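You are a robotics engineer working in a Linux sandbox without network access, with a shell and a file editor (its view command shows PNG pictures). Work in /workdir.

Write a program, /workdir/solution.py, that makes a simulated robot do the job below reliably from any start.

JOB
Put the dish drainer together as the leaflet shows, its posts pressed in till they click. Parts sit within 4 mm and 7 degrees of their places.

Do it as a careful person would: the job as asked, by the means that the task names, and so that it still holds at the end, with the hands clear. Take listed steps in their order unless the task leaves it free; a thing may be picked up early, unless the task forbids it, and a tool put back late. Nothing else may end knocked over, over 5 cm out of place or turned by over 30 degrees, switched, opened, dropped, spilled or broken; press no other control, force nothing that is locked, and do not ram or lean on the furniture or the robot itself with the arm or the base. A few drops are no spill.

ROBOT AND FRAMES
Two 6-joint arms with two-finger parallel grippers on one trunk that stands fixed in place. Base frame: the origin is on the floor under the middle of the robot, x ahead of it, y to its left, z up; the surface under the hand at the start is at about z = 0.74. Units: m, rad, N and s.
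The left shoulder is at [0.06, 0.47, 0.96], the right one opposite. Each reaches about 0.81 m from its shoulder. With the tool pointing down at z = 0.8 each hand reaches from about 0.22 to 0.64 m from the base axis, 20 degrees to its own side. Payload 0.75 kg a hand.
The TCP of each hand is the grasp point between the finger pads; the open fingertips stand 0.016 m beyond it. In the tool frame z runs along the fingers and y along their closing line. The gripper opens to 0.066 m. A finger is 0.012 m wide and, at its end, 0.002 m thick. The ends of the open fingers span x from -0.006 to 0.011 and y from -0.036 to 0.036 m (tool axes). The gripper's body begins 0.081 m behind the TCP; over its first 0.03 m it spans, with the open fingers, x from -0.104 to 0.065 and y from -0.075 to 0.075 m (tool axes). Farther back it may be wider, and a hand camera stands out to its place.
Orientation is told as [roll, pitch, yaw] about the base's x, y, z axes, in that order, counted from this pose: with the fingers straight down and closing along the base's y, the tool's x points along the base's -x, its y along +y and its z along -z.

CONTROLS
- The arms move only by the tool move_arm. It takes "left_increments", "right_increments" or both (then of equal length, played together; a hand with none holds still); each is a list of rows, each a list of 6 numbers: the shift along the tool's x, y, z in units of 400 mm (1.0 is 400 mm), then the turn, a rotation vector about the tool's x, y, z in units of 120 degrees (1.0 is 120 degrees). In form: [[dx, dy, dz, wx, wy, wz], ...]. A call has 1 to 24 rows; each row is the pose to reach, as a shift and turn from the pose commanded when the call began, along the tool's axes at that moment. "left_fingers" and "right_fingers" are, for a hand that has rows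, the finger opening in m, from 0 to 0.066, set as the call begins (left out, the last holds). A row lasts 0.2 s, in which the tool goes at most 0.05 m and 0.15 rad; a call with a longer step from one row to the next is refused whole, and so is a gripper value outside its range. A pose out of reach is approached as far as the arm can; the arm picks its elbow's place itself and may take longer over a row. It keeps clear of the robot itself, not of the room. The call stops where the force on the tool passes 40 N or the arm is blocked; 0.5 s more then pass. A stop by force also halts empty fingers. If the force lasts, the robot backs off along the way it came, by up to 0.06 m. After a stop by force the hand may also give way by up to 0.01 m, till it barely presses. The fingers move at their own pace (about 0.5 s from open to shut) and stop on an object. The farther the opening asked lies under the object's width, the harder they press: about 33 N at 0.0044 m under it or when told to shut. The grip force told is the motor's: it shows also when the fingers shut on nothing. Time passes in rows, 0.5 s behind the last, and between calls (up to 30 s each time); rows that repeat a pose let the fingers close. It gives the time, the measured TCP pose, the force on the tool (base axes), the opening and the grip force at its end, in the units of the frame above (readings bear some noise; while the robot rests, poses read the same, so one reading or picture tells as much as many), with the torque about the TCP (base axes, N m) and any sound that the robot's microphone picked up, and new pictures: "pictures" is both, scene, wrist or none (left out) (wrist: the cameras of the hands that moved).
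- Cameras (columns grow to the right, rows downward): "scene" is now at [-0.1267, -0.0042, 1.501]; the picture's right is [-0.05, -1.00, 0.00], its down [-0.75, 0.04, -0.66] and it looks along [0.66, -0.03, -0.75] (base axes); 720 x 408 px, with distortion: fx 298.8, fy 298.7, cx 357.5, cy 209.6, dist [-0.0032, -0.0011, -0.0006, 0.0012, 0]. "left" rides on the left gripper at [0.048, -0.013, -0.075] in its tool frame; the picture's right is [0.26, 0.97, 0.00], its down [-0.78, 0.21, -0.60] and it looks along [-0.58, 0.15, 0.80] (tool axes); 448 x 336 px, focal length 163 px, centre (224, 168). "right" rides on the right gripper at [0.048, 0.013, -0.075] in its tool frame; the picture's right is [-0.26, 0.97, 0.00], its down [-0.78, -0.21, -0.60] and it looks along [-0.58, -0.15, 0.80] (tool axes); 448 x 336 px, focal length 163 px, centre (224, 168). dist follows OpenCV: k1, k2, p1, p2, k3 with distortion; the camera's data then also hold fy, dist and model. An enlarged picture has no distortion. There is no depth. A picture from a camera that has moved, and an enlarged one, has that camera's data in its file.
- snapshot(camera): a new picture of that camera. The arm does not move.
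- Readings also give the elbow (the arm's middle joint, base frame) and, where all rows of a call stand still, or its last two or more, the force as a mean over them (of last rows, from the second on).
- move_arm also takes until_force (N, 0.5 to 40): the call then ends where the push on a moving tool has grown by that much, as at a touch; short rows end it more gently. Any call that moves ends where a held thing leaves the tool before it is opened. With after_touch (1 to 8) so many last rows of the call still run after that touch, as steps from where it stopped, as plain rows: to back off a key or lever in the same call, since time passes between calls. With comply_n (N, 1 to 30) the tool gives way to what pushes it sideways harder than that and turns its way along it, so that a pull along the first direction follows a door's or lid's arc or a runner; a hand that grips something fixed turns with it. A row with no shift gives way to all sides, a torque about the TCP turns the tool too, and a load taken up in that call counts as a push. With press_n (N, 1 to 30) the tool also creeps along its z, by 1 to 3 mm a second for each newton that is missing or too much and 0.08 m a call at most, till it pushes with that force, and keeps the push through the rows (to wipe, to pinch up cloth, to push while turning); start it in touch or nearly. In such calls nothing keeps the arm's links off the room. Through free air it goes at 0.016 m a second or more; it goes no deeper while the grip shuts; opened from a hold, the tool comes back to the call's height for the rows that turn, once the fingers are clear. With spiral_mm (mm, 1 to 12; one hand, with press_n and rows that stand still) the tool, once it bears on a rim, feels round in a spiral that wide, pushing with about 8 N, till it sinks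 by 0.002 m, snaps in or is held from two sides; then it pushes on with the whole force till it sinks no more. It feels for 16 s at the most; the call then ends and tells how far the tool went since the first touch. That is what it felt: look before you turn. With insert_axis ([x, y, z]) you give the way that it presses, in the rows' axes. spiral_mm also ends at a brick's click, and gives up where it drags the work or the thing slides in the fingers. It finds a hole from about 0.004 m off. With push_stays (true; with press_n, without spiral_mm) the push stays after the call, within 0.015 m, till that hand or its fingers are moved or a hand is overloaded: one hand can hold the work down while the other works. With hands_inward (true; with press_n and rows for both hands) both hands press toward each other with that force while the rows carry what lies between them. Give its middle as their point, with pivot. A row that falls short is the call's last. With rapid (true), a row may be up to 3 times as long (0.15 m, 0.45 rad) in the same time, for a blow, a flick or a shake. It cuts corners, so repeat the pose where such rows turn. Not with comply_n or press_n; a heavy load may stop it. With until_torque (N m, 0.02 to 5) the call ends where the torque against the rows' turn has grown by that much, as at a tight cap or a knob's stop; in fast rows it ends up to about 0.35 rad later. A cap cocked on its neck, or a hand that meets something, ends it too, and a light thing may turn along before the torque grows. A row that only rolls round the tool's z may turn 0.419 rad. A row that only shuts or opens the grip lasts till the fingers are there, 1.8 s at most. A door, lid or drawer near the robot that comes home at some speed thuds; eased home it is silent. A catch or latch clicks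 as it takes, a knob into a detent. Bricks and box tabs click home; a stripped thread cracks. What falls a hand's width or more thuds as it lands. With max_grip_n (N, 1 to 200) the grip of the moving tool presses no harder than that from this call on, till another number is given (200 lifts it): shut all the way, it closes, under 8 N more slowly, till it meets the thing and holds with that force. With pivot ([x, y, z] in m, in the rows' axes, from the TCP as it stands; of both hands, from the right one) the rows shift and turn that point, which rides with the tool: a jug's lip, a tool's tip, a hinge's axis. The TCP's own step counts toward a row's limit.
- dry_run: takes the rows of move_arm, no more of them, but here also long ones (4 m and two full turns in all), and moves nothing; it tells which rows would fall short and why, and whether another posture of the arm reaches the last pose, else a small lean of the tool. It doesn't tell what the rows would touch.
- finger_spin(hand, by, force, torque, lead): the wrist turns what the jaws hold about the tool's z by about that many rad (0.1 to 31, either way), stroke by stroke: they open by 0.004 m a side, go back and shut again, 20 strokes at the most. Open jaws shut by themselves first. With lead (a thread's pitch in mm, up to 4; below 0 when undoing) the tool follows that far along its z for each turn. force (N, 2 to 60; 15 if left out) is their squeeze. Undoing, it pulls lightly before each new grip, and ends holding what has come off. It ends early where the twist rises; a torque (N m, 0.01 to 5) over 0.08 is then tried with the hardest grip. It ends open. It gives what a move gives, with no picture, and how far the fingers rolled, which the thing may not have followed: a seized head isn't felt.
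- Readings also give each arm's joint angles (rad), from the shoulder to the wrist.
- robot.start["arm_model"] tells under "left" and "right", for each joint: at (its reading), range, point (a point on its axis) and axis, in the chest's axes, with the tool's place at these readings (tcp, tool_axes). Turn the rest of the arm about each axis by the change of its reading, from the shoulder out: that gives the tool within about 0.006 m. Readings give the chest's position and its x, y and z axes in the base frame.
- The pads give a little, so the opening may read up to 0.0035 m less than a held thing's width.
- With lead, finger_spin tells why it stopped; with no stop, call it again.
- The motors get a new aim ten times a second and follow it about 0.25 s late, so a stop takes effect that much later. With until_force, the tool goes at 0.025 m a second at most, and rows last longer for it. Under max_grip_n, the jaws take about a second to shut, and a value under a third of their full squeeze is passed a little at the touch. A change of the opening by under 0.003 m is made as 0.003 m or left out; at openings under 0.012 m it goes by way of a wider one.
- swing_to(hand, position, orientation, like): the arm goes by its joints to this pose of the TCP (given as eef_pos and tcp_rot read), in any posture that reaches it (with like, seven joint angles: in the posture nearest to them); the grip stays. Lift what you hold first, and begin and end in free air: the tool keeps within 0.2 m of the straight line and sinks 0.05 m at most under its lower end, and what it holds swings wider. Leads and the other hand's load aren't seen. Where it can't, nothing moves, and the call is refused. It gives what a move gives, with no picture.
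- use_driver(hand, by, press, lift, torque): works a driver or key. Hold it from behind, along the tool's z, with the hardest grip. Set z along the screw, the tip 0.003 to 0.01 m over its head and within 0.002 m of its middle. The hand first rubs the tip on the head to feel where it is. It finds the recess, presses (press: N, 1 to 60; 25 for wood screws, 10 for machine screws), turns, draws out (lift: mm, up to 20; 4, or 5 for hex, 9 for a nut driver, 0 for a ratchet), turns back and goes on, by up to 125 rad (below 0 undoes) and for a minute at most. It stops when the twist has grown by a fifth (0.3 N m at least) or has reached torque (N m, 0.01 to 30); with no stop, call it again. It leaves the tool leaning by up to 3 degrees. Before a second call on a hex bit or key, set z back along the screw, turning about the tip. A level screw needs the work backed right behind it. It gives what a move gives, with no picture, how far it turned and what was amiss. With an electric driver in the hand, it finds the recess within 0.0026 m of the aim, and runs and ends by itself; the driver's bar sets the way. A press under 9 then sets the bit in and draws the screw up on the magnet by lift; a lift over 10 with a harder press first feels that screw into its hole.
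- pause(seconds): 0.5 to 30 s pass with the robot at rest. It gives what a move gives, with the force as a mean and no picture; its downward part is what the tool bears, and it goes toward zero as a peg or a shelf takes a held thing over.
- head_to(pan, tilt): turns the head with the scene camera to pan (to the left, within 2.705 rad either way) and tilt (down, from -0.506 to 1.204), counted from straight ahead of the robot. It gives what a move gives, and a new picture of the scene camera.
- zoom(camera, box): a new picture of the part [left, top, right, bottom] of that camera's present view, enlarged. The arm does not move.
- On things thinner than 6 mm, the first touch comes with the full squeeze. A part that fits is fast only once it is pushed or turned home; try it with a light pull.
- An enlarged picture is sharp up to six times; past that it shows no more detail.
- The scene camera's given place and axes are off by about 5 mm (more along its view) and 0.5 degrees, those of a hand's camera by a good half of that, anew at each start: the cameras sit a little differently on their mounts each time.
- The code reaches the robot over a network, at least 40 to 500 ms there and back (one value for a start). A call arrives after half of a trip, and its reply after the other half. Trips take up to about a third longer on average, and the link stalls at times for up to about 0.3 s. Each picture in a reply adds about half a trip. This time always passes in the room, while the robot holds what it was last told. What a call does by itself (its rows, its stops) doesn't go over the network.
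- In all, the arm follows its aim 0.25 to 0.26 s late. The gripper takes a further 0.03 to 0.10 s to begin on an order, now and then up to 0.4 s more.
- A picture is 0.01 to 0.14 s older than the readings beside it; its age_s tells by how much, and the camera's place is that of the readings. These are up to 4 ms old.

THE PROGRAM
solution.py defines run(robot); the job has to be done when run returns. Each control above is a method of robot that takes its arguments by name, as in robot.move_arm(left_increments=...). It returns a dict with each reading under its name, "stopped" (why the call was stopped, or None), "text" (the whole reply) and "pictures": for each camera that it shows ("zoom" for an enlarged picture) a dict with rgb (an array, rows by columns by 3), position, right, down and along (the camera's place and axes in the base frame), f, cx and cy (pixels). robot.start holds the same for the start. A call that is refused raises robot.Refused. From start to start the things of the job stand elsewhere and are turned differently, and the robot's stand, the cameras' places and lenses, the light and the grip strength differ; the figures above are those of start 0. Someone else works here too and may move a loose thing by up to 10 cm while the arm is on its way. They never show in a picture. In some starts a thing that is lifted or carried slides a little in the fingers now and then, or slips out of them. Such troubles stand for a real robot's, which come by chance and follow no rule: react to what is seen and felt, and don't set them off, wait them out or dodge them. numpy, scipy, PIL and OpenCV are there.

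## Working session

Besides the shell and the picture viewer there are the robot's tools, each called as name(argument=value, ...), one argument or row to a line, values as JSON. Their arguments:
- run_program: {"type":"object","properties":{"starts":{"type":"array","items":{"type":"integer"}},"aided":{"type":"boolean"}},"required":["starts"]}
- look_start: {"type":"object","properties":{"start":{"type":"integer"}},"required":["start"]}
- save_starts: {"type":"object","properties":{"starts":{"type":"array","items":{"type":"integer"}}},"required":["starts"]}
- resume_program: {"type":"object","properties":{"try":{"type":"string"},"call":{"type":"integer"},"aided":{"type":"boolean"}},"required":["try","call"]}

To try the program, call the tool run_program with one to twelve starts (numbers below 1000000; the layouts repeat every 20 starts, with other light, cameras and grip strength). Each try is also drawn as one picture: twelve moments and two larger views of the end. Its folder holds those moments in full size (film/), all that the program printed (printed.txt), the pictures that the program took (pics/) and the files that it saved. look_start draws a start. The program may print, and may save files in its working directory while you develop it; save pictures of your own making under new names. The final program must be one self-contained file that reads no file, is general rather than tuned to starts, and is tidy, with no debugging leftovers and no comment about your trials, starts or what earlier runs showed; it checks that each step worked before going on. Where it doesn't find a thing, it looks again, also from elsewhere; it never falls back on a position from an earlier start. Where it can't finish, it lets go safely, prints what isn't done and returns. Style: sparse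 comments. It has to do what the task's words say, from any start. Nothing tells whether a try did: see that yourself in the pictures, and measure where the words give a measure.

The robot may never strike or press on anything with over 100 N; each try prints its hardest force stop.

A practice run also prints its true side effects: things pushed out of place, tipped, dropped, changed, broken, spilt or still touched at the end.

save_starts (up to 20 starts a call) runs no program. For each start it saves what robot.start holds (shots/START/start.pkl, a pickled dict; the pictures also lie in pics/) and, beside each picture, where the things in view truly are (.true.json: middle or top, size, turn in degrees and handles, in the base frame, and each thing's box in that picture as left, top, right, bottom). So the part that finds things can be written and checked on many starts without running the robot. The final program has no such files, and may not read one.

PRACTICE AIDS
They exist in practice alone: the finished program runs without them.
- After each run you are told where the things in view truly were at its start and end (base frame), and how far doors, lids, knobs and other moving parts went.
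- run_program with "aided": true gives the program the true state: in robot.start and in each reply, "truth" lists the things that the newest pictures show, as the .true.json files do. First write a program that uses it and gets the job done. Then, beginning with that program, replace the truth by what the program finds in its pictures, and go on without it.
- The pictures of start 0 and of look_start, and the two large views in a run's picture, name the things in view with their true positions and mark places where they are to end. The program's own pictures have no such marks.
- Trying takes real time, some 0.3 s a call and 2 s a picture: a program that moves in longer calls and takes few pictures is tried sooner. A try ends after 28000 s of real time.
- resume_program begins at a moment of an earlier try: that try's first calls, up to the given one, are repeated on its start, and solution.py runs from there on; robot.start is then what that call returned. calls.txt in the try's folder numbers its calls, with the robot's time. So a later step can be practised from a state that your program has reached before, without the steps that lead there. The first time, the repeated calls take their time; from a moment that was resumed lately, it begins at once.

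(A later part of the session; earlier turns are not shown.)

```bash
cd /workdir; cat dev/s4_rig.py; cat dev/d_log.py
```

```text
# ---------------------------------------------------------------- moving and looking

class Thing:
    """Its pose is kept relative to its holder: an arm, another thing, or None for the room."""

    def __init__(self, name, shape):
        self.name, self.shape = name, shape
        self.known = False
        self.holder = self.seat = self.grasp = None

    def chain(self):
        links = [self]
        while links[-1].holder:
            links.append(links[-1].holder)
        return links


class Rig:
    """The robot's calls, and what its pictures tell about where things are."""

    def __init__(self, robot):
        self.robot = robot
        self.belief = Belief()
        self.belief.put("scene", np.zeros(6), spread_of(7, 0.6))
        self.arms = {side: Arm(side, robot.start, self.belief) for side in ("left", "right")}
        self.scene = View(robot.start["pictures"]["scene"])
        self.things = []
        self.clicks = 0

    def take(self, reply):
        for arm in self.arms.values():
            arm.read(reply)
        self.clicks += "click" in reply["text"]
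        return reply

    def send(self, poses, hold=0, width=None, **options):
        """Commands each arm in `poses` through its list; returns why the motion stopped, if it did."""
        total = max(map(len, poses.values())) + hold
        for first in range(0, total, 24):
            call = dict(options)
            for arm, P in poses.items():
                P = (P + P[-1:] * total)[first:min(first + 24, total)]
                steps = [untwist(inv(arm.command) @ T) / np.repeat([0.4, 120 * DEG], 3) for T in P]
                call[arm.name + "_increments"] = np.round(steps, 7).tolist()
                if width is not None and first == 0:
                    call[arm.name + "_fingers"] = float(np.clip(width, 0, 0.066))
                arm.command = P[-1]
            reply = self.take(self.robot.move_arm(**call))
            for arm in self.arms.values():
                if reply["stopped"] and arm in poses:
                    arm.command = arm.reading
                arm.lead = arm.chain.inverse(arm.command)[0] - arm.q
            if reply["stopped"]:
                return reply["stopped"]
        return None

    def follow(self, arm, path, **options):
        """Takes the arm through a list of joint angles."""
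        before = arm.q
        stopped = self.send({arm: arm.rows(path)}, hold=1, **options)
        self.belief.loosen(arm.name, np.r_[[2e-4] * 6, [0.3 * MM] * 3, np.zeros(6)] * np.sqrt(norm(arm.q - before)))
        return stopped

    @staticmethod
    def eased(n):
        t = np.arange(1, n + 1) / n
        return t * t * (3 - 2 * t)

    def joint_line(self, arm, q0, q1, pace=0.028):
        x = gap(arm.chain.forward(q0), arm.chain.forward(q1))
        n = int(max(norm(x[:3]) / pace, norm(x[3:]) / 0.09, np.abs(q1 - q0).max() / 0.1)) + 2
        return [q0 + (q1 - q0) * t for t in self.eased(n)]

    def nudge(self, arm, step, hold=0, **options):
        """Adds a step to the joint commands, so that what a joint lags behind is kept."""
        lead = arm.taken_up(step)
        x = gap(arm.reading, arm.chain.forward(arm.q + step))
        n = 2 + int(max(norm(x[:3]) / 0.005, norm(x[3:]) / 0.03))
        poses = [arm.command]
        for t in np.arange(1, n + 1) / n:
            poses += arm.bridge(poses[-1], arm.chain.forward(arm.q + lead + t * step))
        return self.send({arm: poses[1:]}, hold, **options)

    def glide(self, arm, T, point=np.zeros(3), stride=0.015, within=0.003, **options):
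        """Takes the tool's `point` straight to its place in T, step by step; True once it is there."""
        way = arm.miss(T, point)[:3]
        for _ in range(int(norm(way) / stride) + 5):
            miss = arm.miss(T, point)
            if norm(miss[:3] * (1, 1, 0.7)) < within and norm(miss[3:]) < 7 * within:
                return True
            ahead = miss[:3] @ unit(way)
            wish = 0.7 * miss
            wish[:3] += unit(way) * (np.clip(0.9 * ahead, -stride, stride) - 0.7 * ahead)
            if self.nudge(arm, arm.step_for(wish, point), **options):
                break
            options.pop("width", None)
        return False

    def align(self, arm, T, point, span):
        """Lets the wrist creep till the shoulder alone would lower `point` onto its place in T."""
        scale = spread_of((0.3, 0.3, 0.3), (4, 4, 0.3 * MM / max(span, 0.003) / DEG))
        moved = np.zeros(6)
        for k in range(9):
            miss, arc = arm.miss(T, point), arm.slope(point)[:, 1]
            rest = miss - arc * miss[2] / arc[2]
            off = norm(rest[:2]) + span * abs(rest[5])
            note("  align %.1f h %.1f" % (off / MM, -miss[2] / MM), rest[:2] / MM, rest[3:] / DEG, arm.lead * 1e3)  # DEV
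            if k and off < (0.4 + 0.04 * k) * MM:
                break
            step = 0.7 * arm.step_for(miss, point, scale, (5e-4, 1, 1e-4, 0.02, 0.02, 0.02)) - moved * (0.7, 0, 1.5, 0.5, 0.5, 0.5)
            step[1], arm.lead[1], before = 0, np.mean(arm.SLACK), arm.q
            self.nudge(arm, step, 13)
            moved = np.clip(arm.q - before, -0.004, 0.004)

    def grip(self, arm, width, rows=4, **options):
        return self.send({arm: [arm.command]}, hold=rows, width=width, **options)

    def put(self, thing, T, sigma, holder=None):
        """Sets the thing's pose in the room, and what it rides on."""
        thing.holder, thing.known = holder, True
        self.belief.put(thing.name, inv(self.where(holder)) @ T, sigma)

    def where(self, thing, values=None):
        values = values or self.belief.value
        if thing is None:
            return np.eye(4)
        if isinstance(thing, Arm):
            return thing.true(thing.q, values)
        return self.where(thing.holder, values) @ values[thing.name]

    def eye(self, camera, values=None):
        values = values or self.belief.value
        if camera == "scene":
            return nudged(self.scene.told, values["scene"])
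        arm = self.arms[camera]
        return arm.true(arm.q, values) @ arm.lens(values)

    def view(self, camera, picture):
        view = View(picture)
        view.camera, view.pose = camera, self.eye(camera)
        return view

    def zoom(self, camera, points, margin=0.02, most=5.5):
        """An enlarged picture that holds the world points, as far as the camera sees them."""
        whole = self.scene if camera == "scene" else self.arms[camera].whole
        P = apply(inv(self.eye(camera)), points)
        size = np.array([whole.w, whole.h], float)
        uv, pad = whole.pixels(P), margin * whole.f / np.maximum(P[:, 2:], 0.05)
        lo, hi = np.clip((uv - pad).min(0), 0, size), np.clip((uv + pad).max(0), 0, size)
        share = min(max(((hi - lo) / size).max(), 1 / most), 0.95)
        middle = np.clip((lo + hi) / 2, share * size / 2, size - share * size / 2)
        window = np.r_[middle - share * size / 2, middle + share * size / 2]
        return self.view(camera, self.robot.zoom(camera=camera, box=window.round(1).tolist())["pictures"]["zoom"])

    def robot_solids(self, camera):
        solids = []
        for side, arm in self.arms.items():
            solids += placed(arm.pose, Gripper.fingers(arm.width) + (Gripper.body if side != camera else []))
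            elbow, wrist, _ = arm.chain.links(arm.q)
            solids.append(rod(elbow, wrist, 0.035))
        return solids

    def blockers(self, view, but):
        solids = self.robot_solids(view.camera)
        for other in self.things:
            if other.known and other not in but:
                solids += placed(self.where(other), other.shape.solids)
        return placed(inv(self.eye(view.camera)), solids)

    def prior(self, view, thing):
        """The thing in the camera's frame, its slope by the state, and the noise beside the state."""
        camera = view.camera
        if thing.holder and thing.holder.name == camera:
            def pose(values):
                return inv(thing.holder.lens(values)) @ values[thing.name]
            shake = spread_of(0.05, 0.02)
        else:
            def pose(values):
                return inv(self.eye(camera, values)) @ self.where(thing, values)
            shake = spread_of(0.1, 0.005) if camera == "scene" else spread_of(0.2, 0.08)
        T, H = self.belief.jacobian(pose, {camera} | {link.name for link in thing.chain()})
        lever = np.eye(6)
        lever[:3, 3:] = np.cross(T[:3, 3], np.eye(3))
        noise = lever @ np.diag(shake ** 2) @ lever.T + np.diag(spread_of((0.2, 0.2, 0.2 + 1.5 * norm(T[:3, 3])), 0.12) ** 2)
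        return T, H, noise

    def match(self, views, thing, slack=None, tries=1500):
        """Fits the thing to the views, starting from the belief widened by `slack`; `accept` takes the result in."""
        priors = [self.prior(view, thing) for view in views]
        H = np.vstack([p[1] for p in priors])
        slack = np.zeros((6, 6)) if slack is None else slack
        own = H[:, self.belief.index[thing.name]]
        S = H @ self.belief.cov @ H.T + own @ slack @ own.T + block_diag(*[p[2] for p in priors])
        root = np.linalg.cholesky(S)
        sights = [Sight(view, thing.shape.visible, lambda x, T=p[0], L=root[6 * k:6 * k + 6]: nudged(T, L @ x), self.blockers(view, [thing]))
                  for k, (view, p) in enumerate(zip(views, priors))]
        fit = Fit(sights, np.ones(len(root))).find(tries)

        def accept():
            self.belief.loosen(thing.name, slack)
            self.belief.absorb(H, root, fit)
        fit.accept = accept
        fit.good = fit.support > thing.shape.trust and fit.count > 20
        return fit

    def play(self, thing, shift_mm, turn_deg, point=None):
        """A covariance for a thing that shifts and turns about `point`, by amounts along its own axes."""
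        R = self.belief.value[thing.name][:3, :3]
        L = block_diag(R, R)
        L[:3, 3:] = np.cross(R.T, -R @ (thing.shape.middle if point is None else point)).T
        return L @ np.diag(spread_of(shift_mm, turn_deg) ** 2) @ L.T

    def observe(self, views, thing, *slacks):
        """Updates the thing from the views, allowing it ever more play till it fits."""
        for k, slack in enumerate(slacks or [None]):
            fit = self.match(views, thing, slack, 1500 * (k + 1))
            note("  see", thing.name, [v.camera for v in views], k, fit)  # DEV
            if fit.good:
                fit.accept()
                return True
        return False

    def calibrate_fingers(self, arm):
        view = self.zoom(arm.name, apply(arm.pose, mm((0, -45, 0), (0, 45, 0), (0, 0, 16))), 0.012)
        T, H = self.belief.jacobian(lambda values: inv(arm.lens(values)), [arm.name])
        root = np.linalg.cholesky(H @ self.belief.cov @ H.T + np.diag(spread_of(0.3, 0.3) ** 2))
        edges = Gripper.edges(arm.width)
        fit = Fit([Sight(view, lambda eye: edges, lambda x: nudged(T, root @ x))], np.ones(6)).find(3000)
        note("  fingers", arm.name, fit)  # DEV
        if fit.support > 0.7:
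            self.belief.absorb(H, root, fit)
        return fit.support > 0.7


import pickle,time,traceback
np.set_printoptions(precision=2,suppress=True,linewidth=200)
NOTES=[]
def note(*a):
    t=' '.join('s%.2f n%d x%.1f'%(x.support,x.count,norm(x.x/np.where(x.sigma>0,x.sigma,1))) if isinstance(x,Fit) else str(x) for x in a)
    NOTES.append('%4d %s'%(len(LOG.log)-1+OFFSET if LOG else 0,t))
    if not t.startswith(' ') and not t.startswith('FETCH') and not t.startswith('DELI') or not LOG: print(NOTES[-1])
LOG=None
class Logged:
    def __init__(s,r): s.r=r; s.start=r.start; s.Refused=r.Refused; s.log=[('start',{},r.start,None)]; s.rig=None; s.truth=r.start.get('truth')
    def __getattr__(s,name):
        def f(**k):
            st=(dict(s.rig.belief.value),{t.name:(t.holder and t.holder.name,t.known) for t in s.rig.things})
            r=getattr(s.r,name)(**k)
            if r.get('truth') and r.get('pictures'): s.truth=r['truth']
            s.log.append((name,k,r,st))
            odd=[l for l in r['text'].split('\n') if name=='move_arm' and not l.startswith(('left','right','clock','chest','head'))]
            if odd or r.get('stopped'): note(' TEXT',r.get('stopped'),odd)
            return r
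        return f
    def save(s):
        pickle.dump(s.log,open('log.pkl','wb')); open('notes.txt','w').write('\n'.join(NOTES)+'\n')
def main(job): job.assemble()
import io,types
class _P(pickle.Pickler):
    def persistent_id(s,o):
        if isinstance(o,type) and globals().get(o.__name__) is o and o.__module__==Job.__module__: return ('c',o.__name__)
        if o is LOG: return ('log',)
        if isinstance(o,View): o.cache={}
class _U(pickle.Unpickler):
    def persistent_load(s,p): return LOG if p[0]=='log' else globals()[p[1]]
def checkpoint(job):
    if LOG: _P(open('state_%d.pkl'%(len(LOG.log)-1+OFFSET),'wb')).dump(job)
OFFSET=0; RESUME=None
def run(robot):
    global LOG,OFFSET
    LOG=Logged(robot); t=time.process_time()
    try:
        if RESUME:
            import glob
            job=_U(open(glob.glob('/workdir/runs/%s*/state_%d.pkl'%RESUME)[0],'rb')).load(); OFFSET=RESUME[1]
        else: job=Job(LOG)
        LOG.rig=job; main(job)
    except Exception: note('ERROR',traceback.format_exc()[-700:])
    finally: note('cpu %.0f calls %d'%(time.process_time()-t,len(LOG.log))); LOG.save()
```

```bash
cd /workdir; cat dev/s5_plan.py dev/s6_find.py
```

```text
# ---------------------------------------------------------------- planning

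class Trouble(Exception):
    pass


class Seat:
    """A place in a host; a part rises by `depth` mm before it is free of it."""

    def __init__(self, host, x, y, z, depth):
        self.host, self.pose, self.depth = host, frame(mm(x, y, z)), depth * MM


BACK = 0.05


class Room:
    """What a hand and its load have to keep clear of, as things stand."""

    def __init__(self, rig, arm, but=()):
        clouds, self.flats = [], list(rig.keep_out)
        for thing in rig.things:
            if thing.known and thing not in but and thing.holder is not arm:
                T = rig.where(thing)
                clouds.append(apply(T, thing.shape.cloud))
                self.flats += placed(T, thing.shape.flats)
        clouds += [apply(other.pose, Gripper.cloud(other.width)) for other in rig.arms.values() if arm and other is not arm]
        self.cloud = np.vstack(clouds + [np.zeros((0, 3))])

    def around(self, p, radius):
        return self.cloud[norm(self.cloud - p) < radius]

    def floor(self, P):
        return min(P[:, 2].min() - TABLE, distance(P, self.flats))

    def clearance(self, T, width, load=None, cloud=None):
        """`load` is a shape and its pose in the tool's frame."""
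        P = apply(inv(T), self.cloud if cloud is None else cloud)
        least = min(Gripper.distance(P, width), self.floor(apply(T, Gripper.outline(width))))
        if load:
            shape, held = load
            P = apply(inv(held), P)
            least = min(least, distance(P[norm(P - shape.middle) < 0.11], [shape.envelope]), self.floor(apply(T @ held, shape.hull)))
        return least


def crowding(clearance):
    return np.inf if clearance < 1.5 * MM else (max(9 * MM - clearance, 0) / (4 * MM)) ** 2


class Access:
    """What it costs each arm to hold a shape at a pose, by grasp and by turn of the shape's symmetry."""

    def __init__(self, rig, thing, pose, rise, grasps=None):
        self.grasps = grasps or thing.shape.grasps
        self.holds = np.array([thing.shape.turns @ g.pose for g in self.grasps])
        self.tools = pose @ self.holds
        self.lift = rise * pose[:3, 2]
        self.room = Room(rig, None, [thing])
        self.near = self.room.around(pose[:3, 3], 0.3)
        self.own = thing.shape.cloud
        self.reach = {}
        for arm in rig.arms.values():
            stops = [self.tools, self.tools @ frame(-BACK * EZ), frame(self.lift) @ self.tools]
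            self.reach[arm] = np.max([arm.comfort(T)[1] for T in stops], 0)
        self.fit = np.full(self.tools.shape[:2], np.nan)

    def check(self, f, s):
        g, T = self.grasps[f], self.tools[f, s]
        stops = ((T, g.opening), (along(T, -BACK / 2), g.opening), (along(T, -BACK), g.opening), (frame(self.lift) @ T, g.width))
        cost = 0.0
        for tool, width in stops:
            cost = max(cost, crowding(self.room.clearance(tool, width, cloud=self.near)))
            if np.isinf(cost):
                break
        self.fit[f, s] = cost

    def cost(self, arm):
        """Hopeful where the room has not been checked yet."""
        return self.reach[arm] + np.nan_to_num(self.fit, nan=0.0, posinf=np.inf)

    def checked(self, f, s):
        if not np.isnan(self.fit[f, s]):
            return True
        self.check(f, s)
        return False


class Planner(Rig):
    keep_out = ()
    PARK = (0.32, 0.55, 1.02)

    def other(self, arm):
        return next(a for a in self.arms.values() if a is not arm)

    def load(self, arm):
        return next(((t.shape, self.belief.value[t.name]) for t in self.things if t.holder is arm), None)

    def rating(self, arm, shape):
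        """The grasps' own costs, raised where the hand's camera would not see the part's feet."""
        if not hasattr(arm, "ratings"):
            arm.ratings = {}
        if shape not in arm.ratings:
            costs = []
            for g in shape.grasps:
                P = apply(inv(g.pose), shape.feet)
                seen = arm.whole.inside(arm.whole.pixels(apply(inv(arm.mount), P)), 8) & ~hidden(arm.mount[:3, 3], P, Gripper.fingers(g.width))
                fits = Gripper.distance(apply(inv(g.pose), shape.cloud), g.opening) > 3 * MM
                costs.append(g.cost + 1.2 * (1 - seen.mean()) + 1.5 * (not seen.any()) if fits else np.inf)
            arm.ratings[shape] = np.array(costs)
        return arm.ratings[shape]

    def direct(self, arm, shape, source, target):
        """The cheapest grasp that serves at both ends: (cost, grasp index, turn at the source)."""
        own = self.rating(arm, shape)
        while True:
            a, b = source.cost(arm), target.cost(arm)
            total = own + 0.6 * a.min(1) + b.min(1)
            f = total.argmin()
            if np.isinf(total[f]) or (source.checked(f, a[f].argmin()) and target.checked(f, b[f].argmin())):
                return total[f], f, a[f].argmin()

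    def shortlist(self, arm, access, own, weight):
        """Each grasp's cost at its best turn, and that turn, with the room checked for all that matter."""
        while True:
            c = access.cost(arm)
            total, turn = own + weight * c.min(1), c.argmin(1)
            worth = [f for f in np.argsort(total)[:40] if total[f] < total.min() + 6]
            if all([access.checked(f, turn[f]) for f in worth]):
                return [(total[f], f, turn[f]) for f in worth]

    def meetings(self, shape):
        centre = [(x, y, z) for x in (0.3, 0.38) for y in (-0.08, 0.0, 0.08) for z in (0.96,)]
        return np.array([flat(*c, yaw) @ frame(-shape.middle) for c in centre for yaw in np.arange(0, 2 * np.pi, np.pi / 6)])

    def relay(self, giver, shape, gives, target):
        """The cheapest hand-over among `gives` = [(cost, grasp, hold)]: (cost, which, meeting pose, taker's grasp, turn)."""
        taker = self.other(giver)
        takes = [(cost, f, s) for cost, f, _ in self.shortlist(taker, target, self.rating(taker, shape), 1.0) for s in range(shape.folds)]
        if not gives or not takes:
            return (np.inf,) * 5
        meet = self.meetings(shape)[:, None]
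        A, B = np.array([hold for _, _, hold in gives]), np.array([target.holds[f, s] for _, f, s in takes])
        a = [c for c, _, _ in gives] + 0.5 * np.maximum(giver.comfort(meet @ A)[1], giver.comfort(meet @ A @ frame(-BACK * EZ))[1])
        b = [c for c, _, _ in takes] + 0.5 * np.maximum(taker.comfort(meet @ B)[1], taker.comfort(meet @ B @ frame(-BACK * EZ))[1])
        best, at = np.full((len(A), len(B)), np.inf), np.zeros((len(A), len(B)), int)
        for m in range(len(meet)):
            total = a[m][:, None] + b[m]
            best, at = np.minimum(total, best), np.where(total < best, m, at)
        for *p, r in Gripper.core:
            for *q, t in Gripper.core:
                best[norm(apply_each(A, p)[:, None] - apply_each(B, q)) < r + t + 8 * MM] = np.inf
        found = (np.inf,) * 5
        clouds = [Gripper.cloud(g.opening) for _, g, _ in gives]
        for k in np.argsort(best, axis=None)[:3000]:
            i, j = np.unravel_index(k, best.shape)
            if best[i, j] >= found[0]:
                break
            _, f, s = takes[j]
            room = min(Gripper.distance(apply(inv(along(B[j], -u)) @ along(A[i], -v), clouds[i]), shape.grasps[f].opening)
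                       for u, v in ((0, 0), (BACK / 2, 0), (0, BACK / 2)))
            cost = best[i, j] + crowding(room - 5 * MM)
            if cost < found[0]:
                found = cost, i, meet[at[i, j], 0], f, s
        return found

    def lifted(self, arm, q, height, load):
        """Joints that put the hand and its load above `height`, drawn in as far as the reach needs."""
        T = arm.true(q)
        low = apply(T, Gripper.outline(arm.width))[:, 2].min()
        if load:
            low = min(low, apply(T @ load[1], load[0].hull)[:, 2].min())
        if low >= height:
            return q
        T = raised(T, height - low)
        inward = unit((arm.chain.shoulder - T[:3, 3]) * (1, 1, 0))
        for k in range(30):
            q, far = arm.joints(frame(0.005 * k * inward) @ T)
            if far < 0.59:
                break
        return q

    def route(self, arm, goal, width, margin):
        """Joint waypoints to `goal` by the lowest way that is clear."""
        room, load = Room(self, arm), self.load(arm)
        ends = [(arm.true(q)[:3, 3], room.clearance(arm.true(q), width, load)) for q in (arm.q, goal)]
        best = None
        for height in TABLE + np.array([0, 0.05, 0.07, 0.09, 0.11, 0.13, 0.15, 0.18, 0.22]):
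            stops = [arm.q, self.lifted(arm, arm.q, height, load), self.lifted(arm, goal, height, load), goal]
            short = 0.0
            for q0, q1 in zip(stops, stops[1:]):
                for q in self.joint_line(arm, q0, q1, 0.02) if q0 is not q1 else []:
                    T = arm.true(q)
                    need = min([margin] + [c - 1.5 * MM + 0.2 * norm(T[:2, 3] - p[:2]) for p, c in ends])
                    short = max(short, need - room.clearance(T, width, load))
            if best is None or short < max(best[0] - MM, 1e-9):
                best = short, stops
            if short <= 0:
                break
        note("  route", arm.name, "h %.2f short %.1f" % (height, best[0] / MM))  # DEV
        if best[0] > 0.6 * margin:
            raise Trouble("there is no clear way for the %s hand" % arm.name)
        return best[1]

    def travel(self, arm, T, width=None, margin=0.022):
        stops = self.route(arm, arm.joints(T)[0], max(arm.width, width or 0), margin)
        path = [q for q0, q1 in zip(stops, stops[1:]) if q0 is not q1 for q in self.joint_line(arm, q0, q1)]
        stopped = self.follow(arm, path, width=width)
        if stopped:
            raise Trouble("the %s hand was stopped on its way" % arm.name)

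    def park(self, arm):
        T = frame(np.array(self.PARK) * (1, arm.out, 1), DOWN)
        if norm(arm.pose[:3, 3] - T[:3, 3]) > 0.06:
            self.travel(arm, T)


# ---------------------------------------------------------------- finding things

def moved_edges(T, E):
    return np.c_[apply(T, E[:, :3]), E[:, 3:6] @ T[:3, :3].T, E[:, 6:9] @ T[:3, :3].T, E[:, 9:]]


def on_table(P):
    return (P[..., 0] > 0.17) & (P[..., 0] < 0.8) & (np.abs(P[..., 1]) < 0.66)


def scan(view, edges, shape, rests, keep):
    """The places on the table where a shape's edges meet most of the picture's."""
    radius = norm(shape.hull - shape.middle).max()
    centre = view.on_level((view.w / 2, view.h / 2), TABLE)[0]
    per_metre = view.f / norm(centre - view.pose[:3, 3])
    spread = min((4, 8, 16), key=lambda s: abs(np.log(s / per_metre / max(0.006, 0.07 * radius))))
    grid = np.mgrid[0:view.w:0.7 * spread, 0:view.h:0.7 * spread].reshape(2, -1).T
    back, found = inv(view.pose), []
    for rest, period in rests:
        middle = apply(rest, shape.middle)
        places = view.on_level(grid, middle[2])
        places = places[on_table(places) & (view.rays(grid)[:, 2] < -0.2)]
        if not len(places):
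            continue
        at = places.mean(0)
        shifts = ((places - at) @ back[:3, :3].T).astype(np.float32)
        for yaw in np.linspace(0, period, int(period * radius * per_metre / spread / 1.3) + 1, endpoint=False):
            T = flat(*at, yaw) @ frame(-middle) @ rest
            sight = Sight(view, edges, lambda x: back @ T)
            if sight.prepare(None) < 10:
                continue
            rows = slice(None, None, 1 + len(sight.E) // 110)
            P = apply(back @ T, sight.E[rows, :3]).astype(np.float32)
            score = sight.evidence(view.pixels(P + shifts[:, None]), spread, rows) / len(P)
            for _ in range(2):
                k = score.argmax()
                found.append((score[k], frame(places[k] - at) @ T))
                score[norm(places - places[k]) < 0.025] = -1
    best = []
    for score, T in sorted(found, key=lambda c: -c[0]):
        if len(best) < keep and all(norm(apply(T, shape.hull) - apply(U, shape.hull)).max() > 0.025 for _, U in best):
            best.append((score, T))
    return best


class Finder(Planner):
    def outline(self, thing):
        """The edges of a thing and of what stands in it."""
        members = [(t.shape, self.belief.value[t.name]) for t in self.things if t.holder is thing]
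        members.append((thing.shape, np.eye(4)))
        solids = [placed(T, shape.solids) for shape, T in members]

        def edges(eye):
            parts = [moved_edges(T, shape.visible(apply(inv(T), eye))) for shape, T in members]
            return np.vstack([E[~hidden(eye, E[:, :3], sum(solids[:k] + solids[k + 1:], []))] for k, E in enumerate(parts)])
        return edges

    def family(self, thing):
        return [t for t in self.things if thing in t.chain()]

    def overview(self):
        return [self.zoom("scene", [(x, y + s, TABLE) for x in (0.25, 0.72) for s in (-0.25, 0.25)], 0.0) for y in (0.33, 0.0, -0.33)]

    def candidates(self, thing, views, rests, loose):
        edges, shape, found = self.outline(thing), thing.shape, []
        rough = sorted(((score, T, view) for view in views for score, T in scan(view, edges, shape, rests, 5)), key=lambda c: -c[0])
        for _, T, view in rough[:6]:
            def pose(x, T=T):
                return nudged(T @ frame(shape.middle), x) @ frame(-shape.middle)
            sight = Sight(view, edges, lambda x: inv(view.pose) @ pose(x), self.blockers(view, self.family(thing)))
            fit = Fit([sight], loose).search([8, 4, 2], 2000).refine()
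            shown = fit.count / len(edges(apply(inv(pose(fit.x)), view.pose[:3, 3])))
            found.append((fit.support * min(1.0, 0.4 + shown), pose(fit.x)))
            note("  cand", thing.name, "%.2f" % _, found[-1][1][:3, 3], "%.0f" % (yaw_of(found[-1][1]) / DEG), fit)  # DEV
        return sorted(found, key=lambda c: -c[0])

    def locate(self, thing, views):
        """Looks for a thing that stands on the table, and confirms it in a closer picture."""
        shape = thing.shape
        large = bool(shape.floors)
        loose = spread_of((8, 8, 3), (0.5, 0.5, 3)) if large else spread_of((8, 8, 6), (7, 7, 6))
        rests = [(frame((0, 0, TABLE if large else TABLE + 0.01)), 2 * np.pi / shape.folds)]
        for support, T in self.candidates(thing, views, rests, loose)[:2]:
            if support < 0.7 * shape.trust:
                break
            saved = self.belief.snapshot()
            if large:
                eye = self.eye("scene")[:3, 3]
                p = eye + (T[:3, 3] - eye) * (TABLE - eye[2]) / (T[2, 3] - eye[2])
                self.put(thing, flat(*p, yaw_of(T)), spread_of((15, 15, 0.3), (0.05, 0.05, 2)))
            else:
                self.put(thing, T, spread_of(6, 4))
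            if self.observe([self.zoom("scene", apply(self.where(thing), shape.hull))], thing):
                for member in self.family(thing):
                    member.known = True
                return True
            self.belief.restore(saved)
        for member in self.family(thing):
            member.known = False
        return False
```

```bash
cd /workdir; cat dev/s7_job.py; cat dev/x2.py dev/x3.py dev/nn.py; ls dev/old dev/old/v3 runs
```

```text
# ---------------------------------------------------------------- the job

class Job(Finder):
    def __init__(self, robot):
        super().__init__(robot)
        self.base = self.add("base", Base())
        self.hoop_board, self.post_board = self.add("hoop board", HoopBoard()), self.add("post board", PostBoard())
        self.dish, self.cup = self.add("sponge dish", Dish()), self.add("cutlery cup", Cup())
        self.hoops = self.stock("hoop", Hoop(), [Seat(self.hoop_board, *p, 10, 26) for p in HoopBoard.HOOPS])
        self.dividers = self.stock("divider", Divider(), [Seat(self.post_board, *p, 10, 17) for p in PostBoard.DIVIDERS])
        self.posts = self.stock("post", Post(), [Seat(self.post_board, *p, 12, 16) for p in PostBoard.POSTS])
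        self.steps = [
            (self.hoops, [Seat(self.base, *p, Base.FLOOR, 18) for p in Base.HOOPS]),
            ([self.dish], [Seat(self.base, *Base.PEGS, Base.FLOOR, 12)]),
            ([self.cup], [Seat(self.base, *Base.WELL, Base.FLOOR, 14)]),
            (self.dividers, [Seat(self.cup, 0, y, 3, 77) for y in Cup.SLOTS]),
            (self.posts, [Seat(self.base, *p, 10, 14) for p in Base.POSTS])]

    def add(self, name, shape):
        thing = Thing(name, shape)
        self.belief.put(name, np.eye(4), np.zeros(6))
        self.things.append(thing)
        return thing

    def stock(self, name, shape, seats):
        parts = [self.add("%s %d" % (name, k + 1), shape) for k in range(len(seats))]
        for part, seat in zip(parts, seats):
            part.holder, part.seat = seat.host, seat
            self.belief.put(part.name, seat.pose, spread_of((0.7, 0.7, 0.3), 1.0))
        return parts

    def survey(self):
        arms = list(self.arms.values())
        parks = [frame(np.array(self.PARK) * (1, arm.out, 1), DOWN) for arm in arms]
        self.send({arm: arm.rows(self.joint_line(arm, arm.q, arm.joints(T)[0])) for arm, T in zip(arms, parks)}, width=0.066)
        self.scene = View(self.take(self.robot.head_to(pan=0.0, tilt=0.95))["pictures"]["scene"])
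        views = self.overview()
        for thing in (self.base, self.cup, self.post_board, self.dish, self.hoop_board):
            for view in views:
                view.pose = self.eye("scene")
            if not self.locate(thing, views):
                raise Trouble("the %s was not found" % thing.name)
        far = max(apply(self.where(self.base), self.base.shape.hull)[:, 0]) + 0.015
        y = self.where(self.base)[1, 3]
        self.keep_out = [solid([(far + d + 0.42 * z, y + s, TABLE + z) for d in (0, 0.3) for s in (-0.2, 0.35) for z in (0, 0.28)])]

    def calibrate(self, arm):
        """Learns the arm's joint offsets from pictures of the base taken in different postures."""
        self.calibrate_fingers(arm)
        for k, (yaw, lean, side) in enumerate(((0, 0, 0), (-60, 25, 0), (60, 20, -50), (0, 25, 40))):
            base = self.where(self.base)
            way = base[:3, 3] - arm.chain.shoulder
            out = np.arctan2(way[1], way[0])
            tip = out + side * DEG * arm.out
            R = rot(lean * DEG * np.array([np.sin(tip), -np.cos(tip), 0])) @ rot((out + yaw * DEG * arm.out) * EZ) @ DOWN
            gaze = R @ unit((-0.33, 0, 1))
            height = 0.19 if k == 0 else 0.15
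            T = frame(base[:3, 3] + gaze * (height + 0.05) / gaze[2] - R @ arm.mount[:3, 3], R)
            T[2, 3] = TABLE + height
            while np.isinf(arm.comfort(T)[1]) and norm(T[:2, 3] - arm.chain.shoulder[:2]) > 0.3:
                T[:2, 3] -= 0.01 * unit(T[:2, 3] - arm.chain.shoulder[:2])
            while Room(self, arm).clearance(T, 0.066) < 0.035 and T[2, 3] < 1.0:
                T = raised(T, 0.01)
            if np.isfinite(arm.comfort(T)[1]):
                self.travel(arm, T, margin=0.035)
                self.observe([self.zoom(arm.name, apply(base, self.base.shape.hull))], self.base, self.play(self.base, (0.2, 0.2, 0), 0))
        arm.calibrated = True

    def views_of(self, arm, near, wide):
        return [self.zoom(arm.name, near, 0.012), self.zoom("scene", wide)]

    def take_hold(self, arm, part, f, s):
        """Grips the part; returns False, with the hand still open, if it stands elsewhere than planned."""
        shape, grasp = part.shape, part.shape.grasps[f]
        hold, planned = shape.turns[s] @ grasp.pose, self.where(part)
        hover = along(planned @ hold, -BACK)
        self.travel(arm, hover, 0.066 if Room(self, arm).clearance(hover, 0.066) > 0.012 else grasp.opening)
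        host = part.holder if isinstance(part.holder, Thing) else None
        own = apply(planned, shape.hull)
        views = self.views_of(arm, own, np.vstack([own, apply(self.where(host), host.shape.hull)]) if host else own)
        if host and not self.observe(views[1:], host, self.play(host, (0.5, 0.5, 0), (0, 0, 0.2))):
            raise Trouble("the %s has been moved" % host.name)
        if not self.observe(views, part, self.play(part, 1, 1), self.play(part, 5, 5)):
            raise Trouble("the %s has been moved" % part.name)
        if norm(apply(self.where(part), shape.hull) - own).max() > 0.012:
            return False
        T = self.where(part) @ hold
        scale = spread_of((1, 1, 2), 1.5)
        self.straight(arm, along(T, -0.027), width=grasp.opening)
        self.creep(arm, along(T, -0.023), grasp.pad, scale)
        stopped = self.straight(arm, T, free=False)
        miss = gap(arm.pose @ frame(grasp.pad), T @ frame(grasp.pad))
        note("  at grasp", miss[:3] / MM, miss[3:] / DEG)  # DEV
        if not stopped and norm(miss[:3]) > 1.5 * MM:
            stopped = self.creep(arm, T, grasp.pad, scale, free=False)
            miss = gap(arm.pose @ frame(grasp.pad), T @ frame(grasp.pad))
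        if stopped or norm(miss[:3]) > 5 * MM:
            raise Trouble("the hand did not get to the %s" % part.name)
        self.grip(arm, 0.0, 5)
        note("  grip %.1f" % (arm.width / MM), miss[:3] / MM)  # DEV
        giver = part.holder
        self.put(part, arm.pose @ inv(hold), np.zeros(6), arm)
        self.belief.loosen(part.name, self.play(part, 1.2, 2.0, apply(hold, grasp.pad)))
        part.grasp = grasp
        if isinstance(giver, Arm):
            self.let_go(giver, part.given)
        return True

    def let_go(self, arm, grasp):
        self.grip(arm, grasp.opening, 3)
        self.straight(arm, along(arm.pose, -BACK), free=False)

    def draw_out(self, part, rise):
        arm = part.holder
        self.straight(arm, frame(rise * self.where(part)[:3, 2]) @ arm.pose, free=False)
        part.seat = None

    def seat_pose(self, seat):
        return self.where(seat.host) @ seat.pose

    def standing(self, part, seat):
        """How far the part is off its seat: sideways at its foot, in height, and in tilt."""
        D = inv(self.seat_pose(seat)) @ self.where(part)
        ends = part.shape.hull[part.shape.hull[:, 2] < 4 * MM] if part.shape.folds < 4 else np.zeros((1, 3))
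        side = min(norm((apply(D, ends) - apply(turn, ends))[:, :2]).max() for turn in part.shape.turns)
        return side, D[2, 3], tilt_of(D)

    def look_at_seat(self, part, seat, first):
        arm = part.holder
        own = apply(self.where(part), part.shape.hull)
        near = np.vstack([own, apply(self.seat_pose(seat), corners(mm(-45, -55, 15), mm(45, 55, 15)))])
        views = self.views_of(arm, near, near)
        pad = apply(inv(self.belief.value[part.name]), part.grasp.pad)
        if not self.observe(views, seat.host, self.play(seat.host, (0.5, 0.5, 0.1), (0, 0, 0.2)), self.play(seat.host, (4, 4, 0.1), (0, 0, 1.5))):
            raise Trouble("the %s has been moved" % seat.host.name)
        if not self.observe(views, part, self.play(part, 0.5, 1.0, pad), self.play(part, 4, 8, pad)):
            raise Trouble("the %s is not seen in the hand" % part.name)
        held = gap(inv(part.grasp.pose), self.belief.value[part.name])  # DEV
        note("  standing", np.array(self.standing(part, seat)) / (MM, MM, DEG))  # DEV

    def insert(self, part, seat, turn):
        arm = part.holder

        def tool(height):
            return self.seat_pose(seat) @ frame(height * EZ) @ turn @ inv(self.belief.value[part.name])

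        def report(tag):  # DEV
            note("  " + tag, np.array(self.standing(part, seat)) / (MM, MM, DEG), arm.force)  # DEV
        scale = spread_of((0.6, 0.6, 1.5), (1.0, 1.0, 0.8 if part.shape.folds < 4 else 10))
        self.travel(arm, tool(seat.depth + 0.018))
        for attempt in range(3):
            self.look_at_seat(part, seat, attempt == 0)
            foot = self.belief.value[part.name][:3, 3]
            self.straight(arm, tool(seat.depth + 0.008), 0.005)
            report("8")  # DEV
            for height in (5, 3, 2.5, 2, 2):
                self.creep(arm, tool(seat.depth + height * MM), foot, scale)
                report("c%.1f" % height)  # DEV
                if height <= 3 and self.standing(part, seat)[0] < 1.0 * MM:
                    break
            self.straight(arm, tool(seat.depth - 0.006), 0.003, free=False)
            report("in")  # DEV
            if self.standing(part, seat)[1] < seat.depth - 0.003:
                self.straight(arm, tool(-0.003), 0.005, free=False)
                report("down")  # DEV
            self.look_at_seat(part, seat, False)
            if self.standing(part, seat)[1] < seat.depth - 0.005:
                break
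            self.straight(arm, tool(seat.depth + 0.014), free=False)
        else:
            raise Trouble("the %s does not go in" % part.name)
        self.extra(part, seat)  # DEV
        grasp = part.grasp
        self.put(part, self.where(part), spread_of(1.2, 1.5), seat.host)
        part.seat = seat
        self.let_go(arm, grasp)
        own = apply(self.where(part), part.shape.hull)
        self.observe(self.views_of(arm, own, own), part, self.play(part, 1, 1), self.play(part, 4, 4))
        note("PLACED", part.name, np.array(self.standing(part, seat)) / (MM, MM, DEG))  # DEV

    def extra(self, part, seat):  # DEV
        pass  # DEV

    def gives(self, arm, part, source):
        shape = part.shape
        return [(cost, shape.grasps[f], source.holds[f, s], f, s) for cost, f, s in self.shortlist(arm, source, self.rating(arm, shape), 0.6)]

    def fetch(self, part, seat):
        """Picks the part up with the hand and grasp that suit its way to the seat."""
        shape = part.shape
        rise = part.seat.depth + 0.012 if part.seat else 0.03
        source = Access(self, part, self.where(part), rise)
        target = Access(self, part, self.seat_pose(seat), seat.depth + 0.018)
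        options = [self.direct(arm, shape, source, target) + (arm,) for arm in self.arms.values()]
        if min(o[0] for o in options) > 2.5:
            for arm in self.arms.values():
                gives = self.gives(arm, part, source)
                cost, which = self.relay(arm, shape, [g[:3] for g in gives], target)[:2]
                if np.isfinite(cost):
                    options.append((cost + 1.5, *gives[which][3:], arm))
        cost, f, s, arm = min(options, key=lambda o: o[0])
        note("FETCH", part.name, arm.name, np.array([o[0] for o in options]), "lean %.0f" % (np.arccos(-shape.grasps[f].pose[2, 2]) / DEG), shape.grasps[f].pose[:3, 3] / MM)  # DEV
        if np.isinf(cost):
            raise Trouble("no hand can bring the %s to its place" % part.name)
        self.park(self.other(arm))
        if not hasattr(arm, "calibrated"):
            return self.calibrate(arm)
        if self.take_hold(arm, part, f, s):
            self.draw_out(part, rise)

    def deliver(self, part, seat):
        """Puts the held part into the seat, or hands it to the other hand if that does better."""
        arm, shape = part.holder, part.shape
        grasp = copy.copy(part.grasp)
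        grasp.pose = inv(self.belief.value[part.name])
        mine = Access(self, part, self.seat_pose(seat), seat.depth + 0.018, [grasp])
        own = self.rating(arm, shape)[shape.grasps.index(part.grasp)]
        cost, _, s = (self.shortlist(arm, mine, np.array([own]), 1.0) or [(np.inf, 0, 0)])[0]
        if cost > 2.5 + own:
            target = Access(self, part, self.seat_pose(seat), seat.depth + 0.018)
            passed, _, meeting, f, turn = self.relay(arm, shape, [(own, grasp, grasp.pose)], target)
            note("DELIVER", cost, passed)  # DEV
            if passed + 1.5 < cost:
                taker = self.other(arm)
                self.travel(arm, meeting @ grasp.pose)
                part.given = part.grasp
                if self.take_hold(taker, part, f, turn):
                    self.park(arm)
                return
        if np.isinf(cost):
            raise Trouble("the %s cannot be brought to its place" % part.name)
        self.insert(part, seat, inv(shape.turns[s]) if False else shape.turns[s])

    def assemble(self):
        if not self.base.known:
            self.survey()
            for arm in self.arms.values():
                self.calibrate(arm)
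                self.park(arm)
        for parts, seats in self.steps:
            parts = sorted(parts, key=lambda p: norm(self.where(p)[:3, 3] - self.where(self.base)[:3, 3]))
            shoulders = np.array([arm.chain.shoulder for arm in self.arms.values()])
            if parts[0] in self.hoops:
                shoulders = shoulders[[norm(shoulders - self.where(self.hoop_board)[:3, 3]).argmin()]]
            seats = sorted(seats, key=lambda s: -norm(shoulders - self.seat_pose(s)[:3, 3]).min())
            seats = [s for s in seats if not any(p.seat is s for p in parts)]
            parts = [p for p in parts if not (p.seat and p.seat.host in (self.base, self.cup))]
            for part, seat in zip(parts, seats):
                checkpoint(self)  # DEV
                for _ in range(6):
                    if part.seat is seat:
                        break
                    (self.deliver if isinstance(part.holder, Arm) else self.fetch)(part, seat)
        for arm in self.arms.values():
            self.park(arm)


def run(robot):
    Job(robot).assemble()

def extra(self,part,seat):
    if part not in self.posts: return
    arm=part.holder
    for k in range(10):
        if self.clicks>getattr(self,'c0',0): break
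        st=self.send({arm:[raised(arm.command,-0.0015),raised(arm.command,-0.003)]},hold=1)
        note('  press',k,np.array(self.standing(part,seat))/(MM,MM,DEG),arm.force,arm.lead*1e3,st)
        if st or norm(arm.force)>32: break
    self.c0=self.clicks
    self.follow(arm,[arm.q+1e-3*(arm.joints(raised(arm.pose,0.001))[0]-arm.q)],free=False) 
    self.send({arm:[arm.reading]},hold=1)
Job.extra=extra
def main(job):
    job.assemble()

def main(job):
    a=job.arms['left']; r=job.arms['right']
    job.follow(r,job.joint_line(r,r.q,r.joints(frame((.32,-.55,1.02),DOWN))[0]))
    for p,lean,yaw in (((.40,.03,.97),(-.25,-.2),0),((.42,.2,.97),(0,0),1.),((.56,.1,.97),(-.4,-.65),-1.5)):
        R=rot((*lean,0))@rot((0,0,yaw))@DOWN
        T=frame(p,R); foot=R.T@mm(0,0,-85)
        job.follow(a,job.joint_line(a,a.q,a.joints(T)[0]))
        for rep in range(2):
            G=nudged(T@frame(foot),np.r_[RNG.normal(size=2)*.004,-.018,RNG.normal(size=3)*.03])@frame(-foot)
            q=a.joints(G)[0]; q[1]-=0.008/.55; n=len(LOG.log)
            ok=job.glide(a,a.true(q),foot,.008,.002); note(' glide',ok,len(LOG.log)-n)
            job.align(a,G,foot,.045)
            for k in range(10):
                m=a.miss(G,foot); arc=a.slope(foot)[:,1]; rest=m-arc*m[2]/arc[2]
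                note('  drop h %.1f off %.1f'%(-m[2]/MM,(norm(rest[:2])+.045*abs(rest[5]))/MM),rest[:2]/MM,rest[3:]/DEG,a.force)
                if m[2]>.0025: break
                job.nudge(a,np.eye(6)[1]*.002/-arc[2])
            n=len(LOG.log); ok=job.glide(a,raised(G,.016),foot); note(' up',ok,len(LOG.log)-n)
import sys,re,glob
lo=int(sys.argv[2]) if len(sys.argv)>2 else 0; hi=int(sys.argv[3]) if len(sys.argv)>3 else 10**9
for l in open(glob.glob('/workdir/runs/%s*/notes.txt'%sys.argv[1])[0]):
    m=re.match(r'\s*(\d+) ',l)
    if m and not lo<=int(m.group(1))<=hi or ' route ' in l and 'short 0.0' in l: continue
    l=re.sub(r'\[[^\]\[a-z]*\]',lambda m:'['+' '.join('%.1f'%float(x) for x in m.group(0)[1:-1].split())+']' if ',' not in m.group(0) and ' cand ' not in l else m.group(0),l)
    print(re.sub(r' +',' ',l).strip().replace("'",""))
dev/old:
s1_core.py
s2_models.py
s3_belief.py
s4_rig.py
v3

dev/old/v3:
s1_core.py
s2_models.py
s3_belief.py
s4_rig.py
s5_plan.py
s6_find.py
s7_job.py

runs:
002_start1
003_start3
004_start3
005_start14
005_start2
006_start10
007_start14
008_start14
009_start14
010_start14
011_start14
012_start3
013_start3
```

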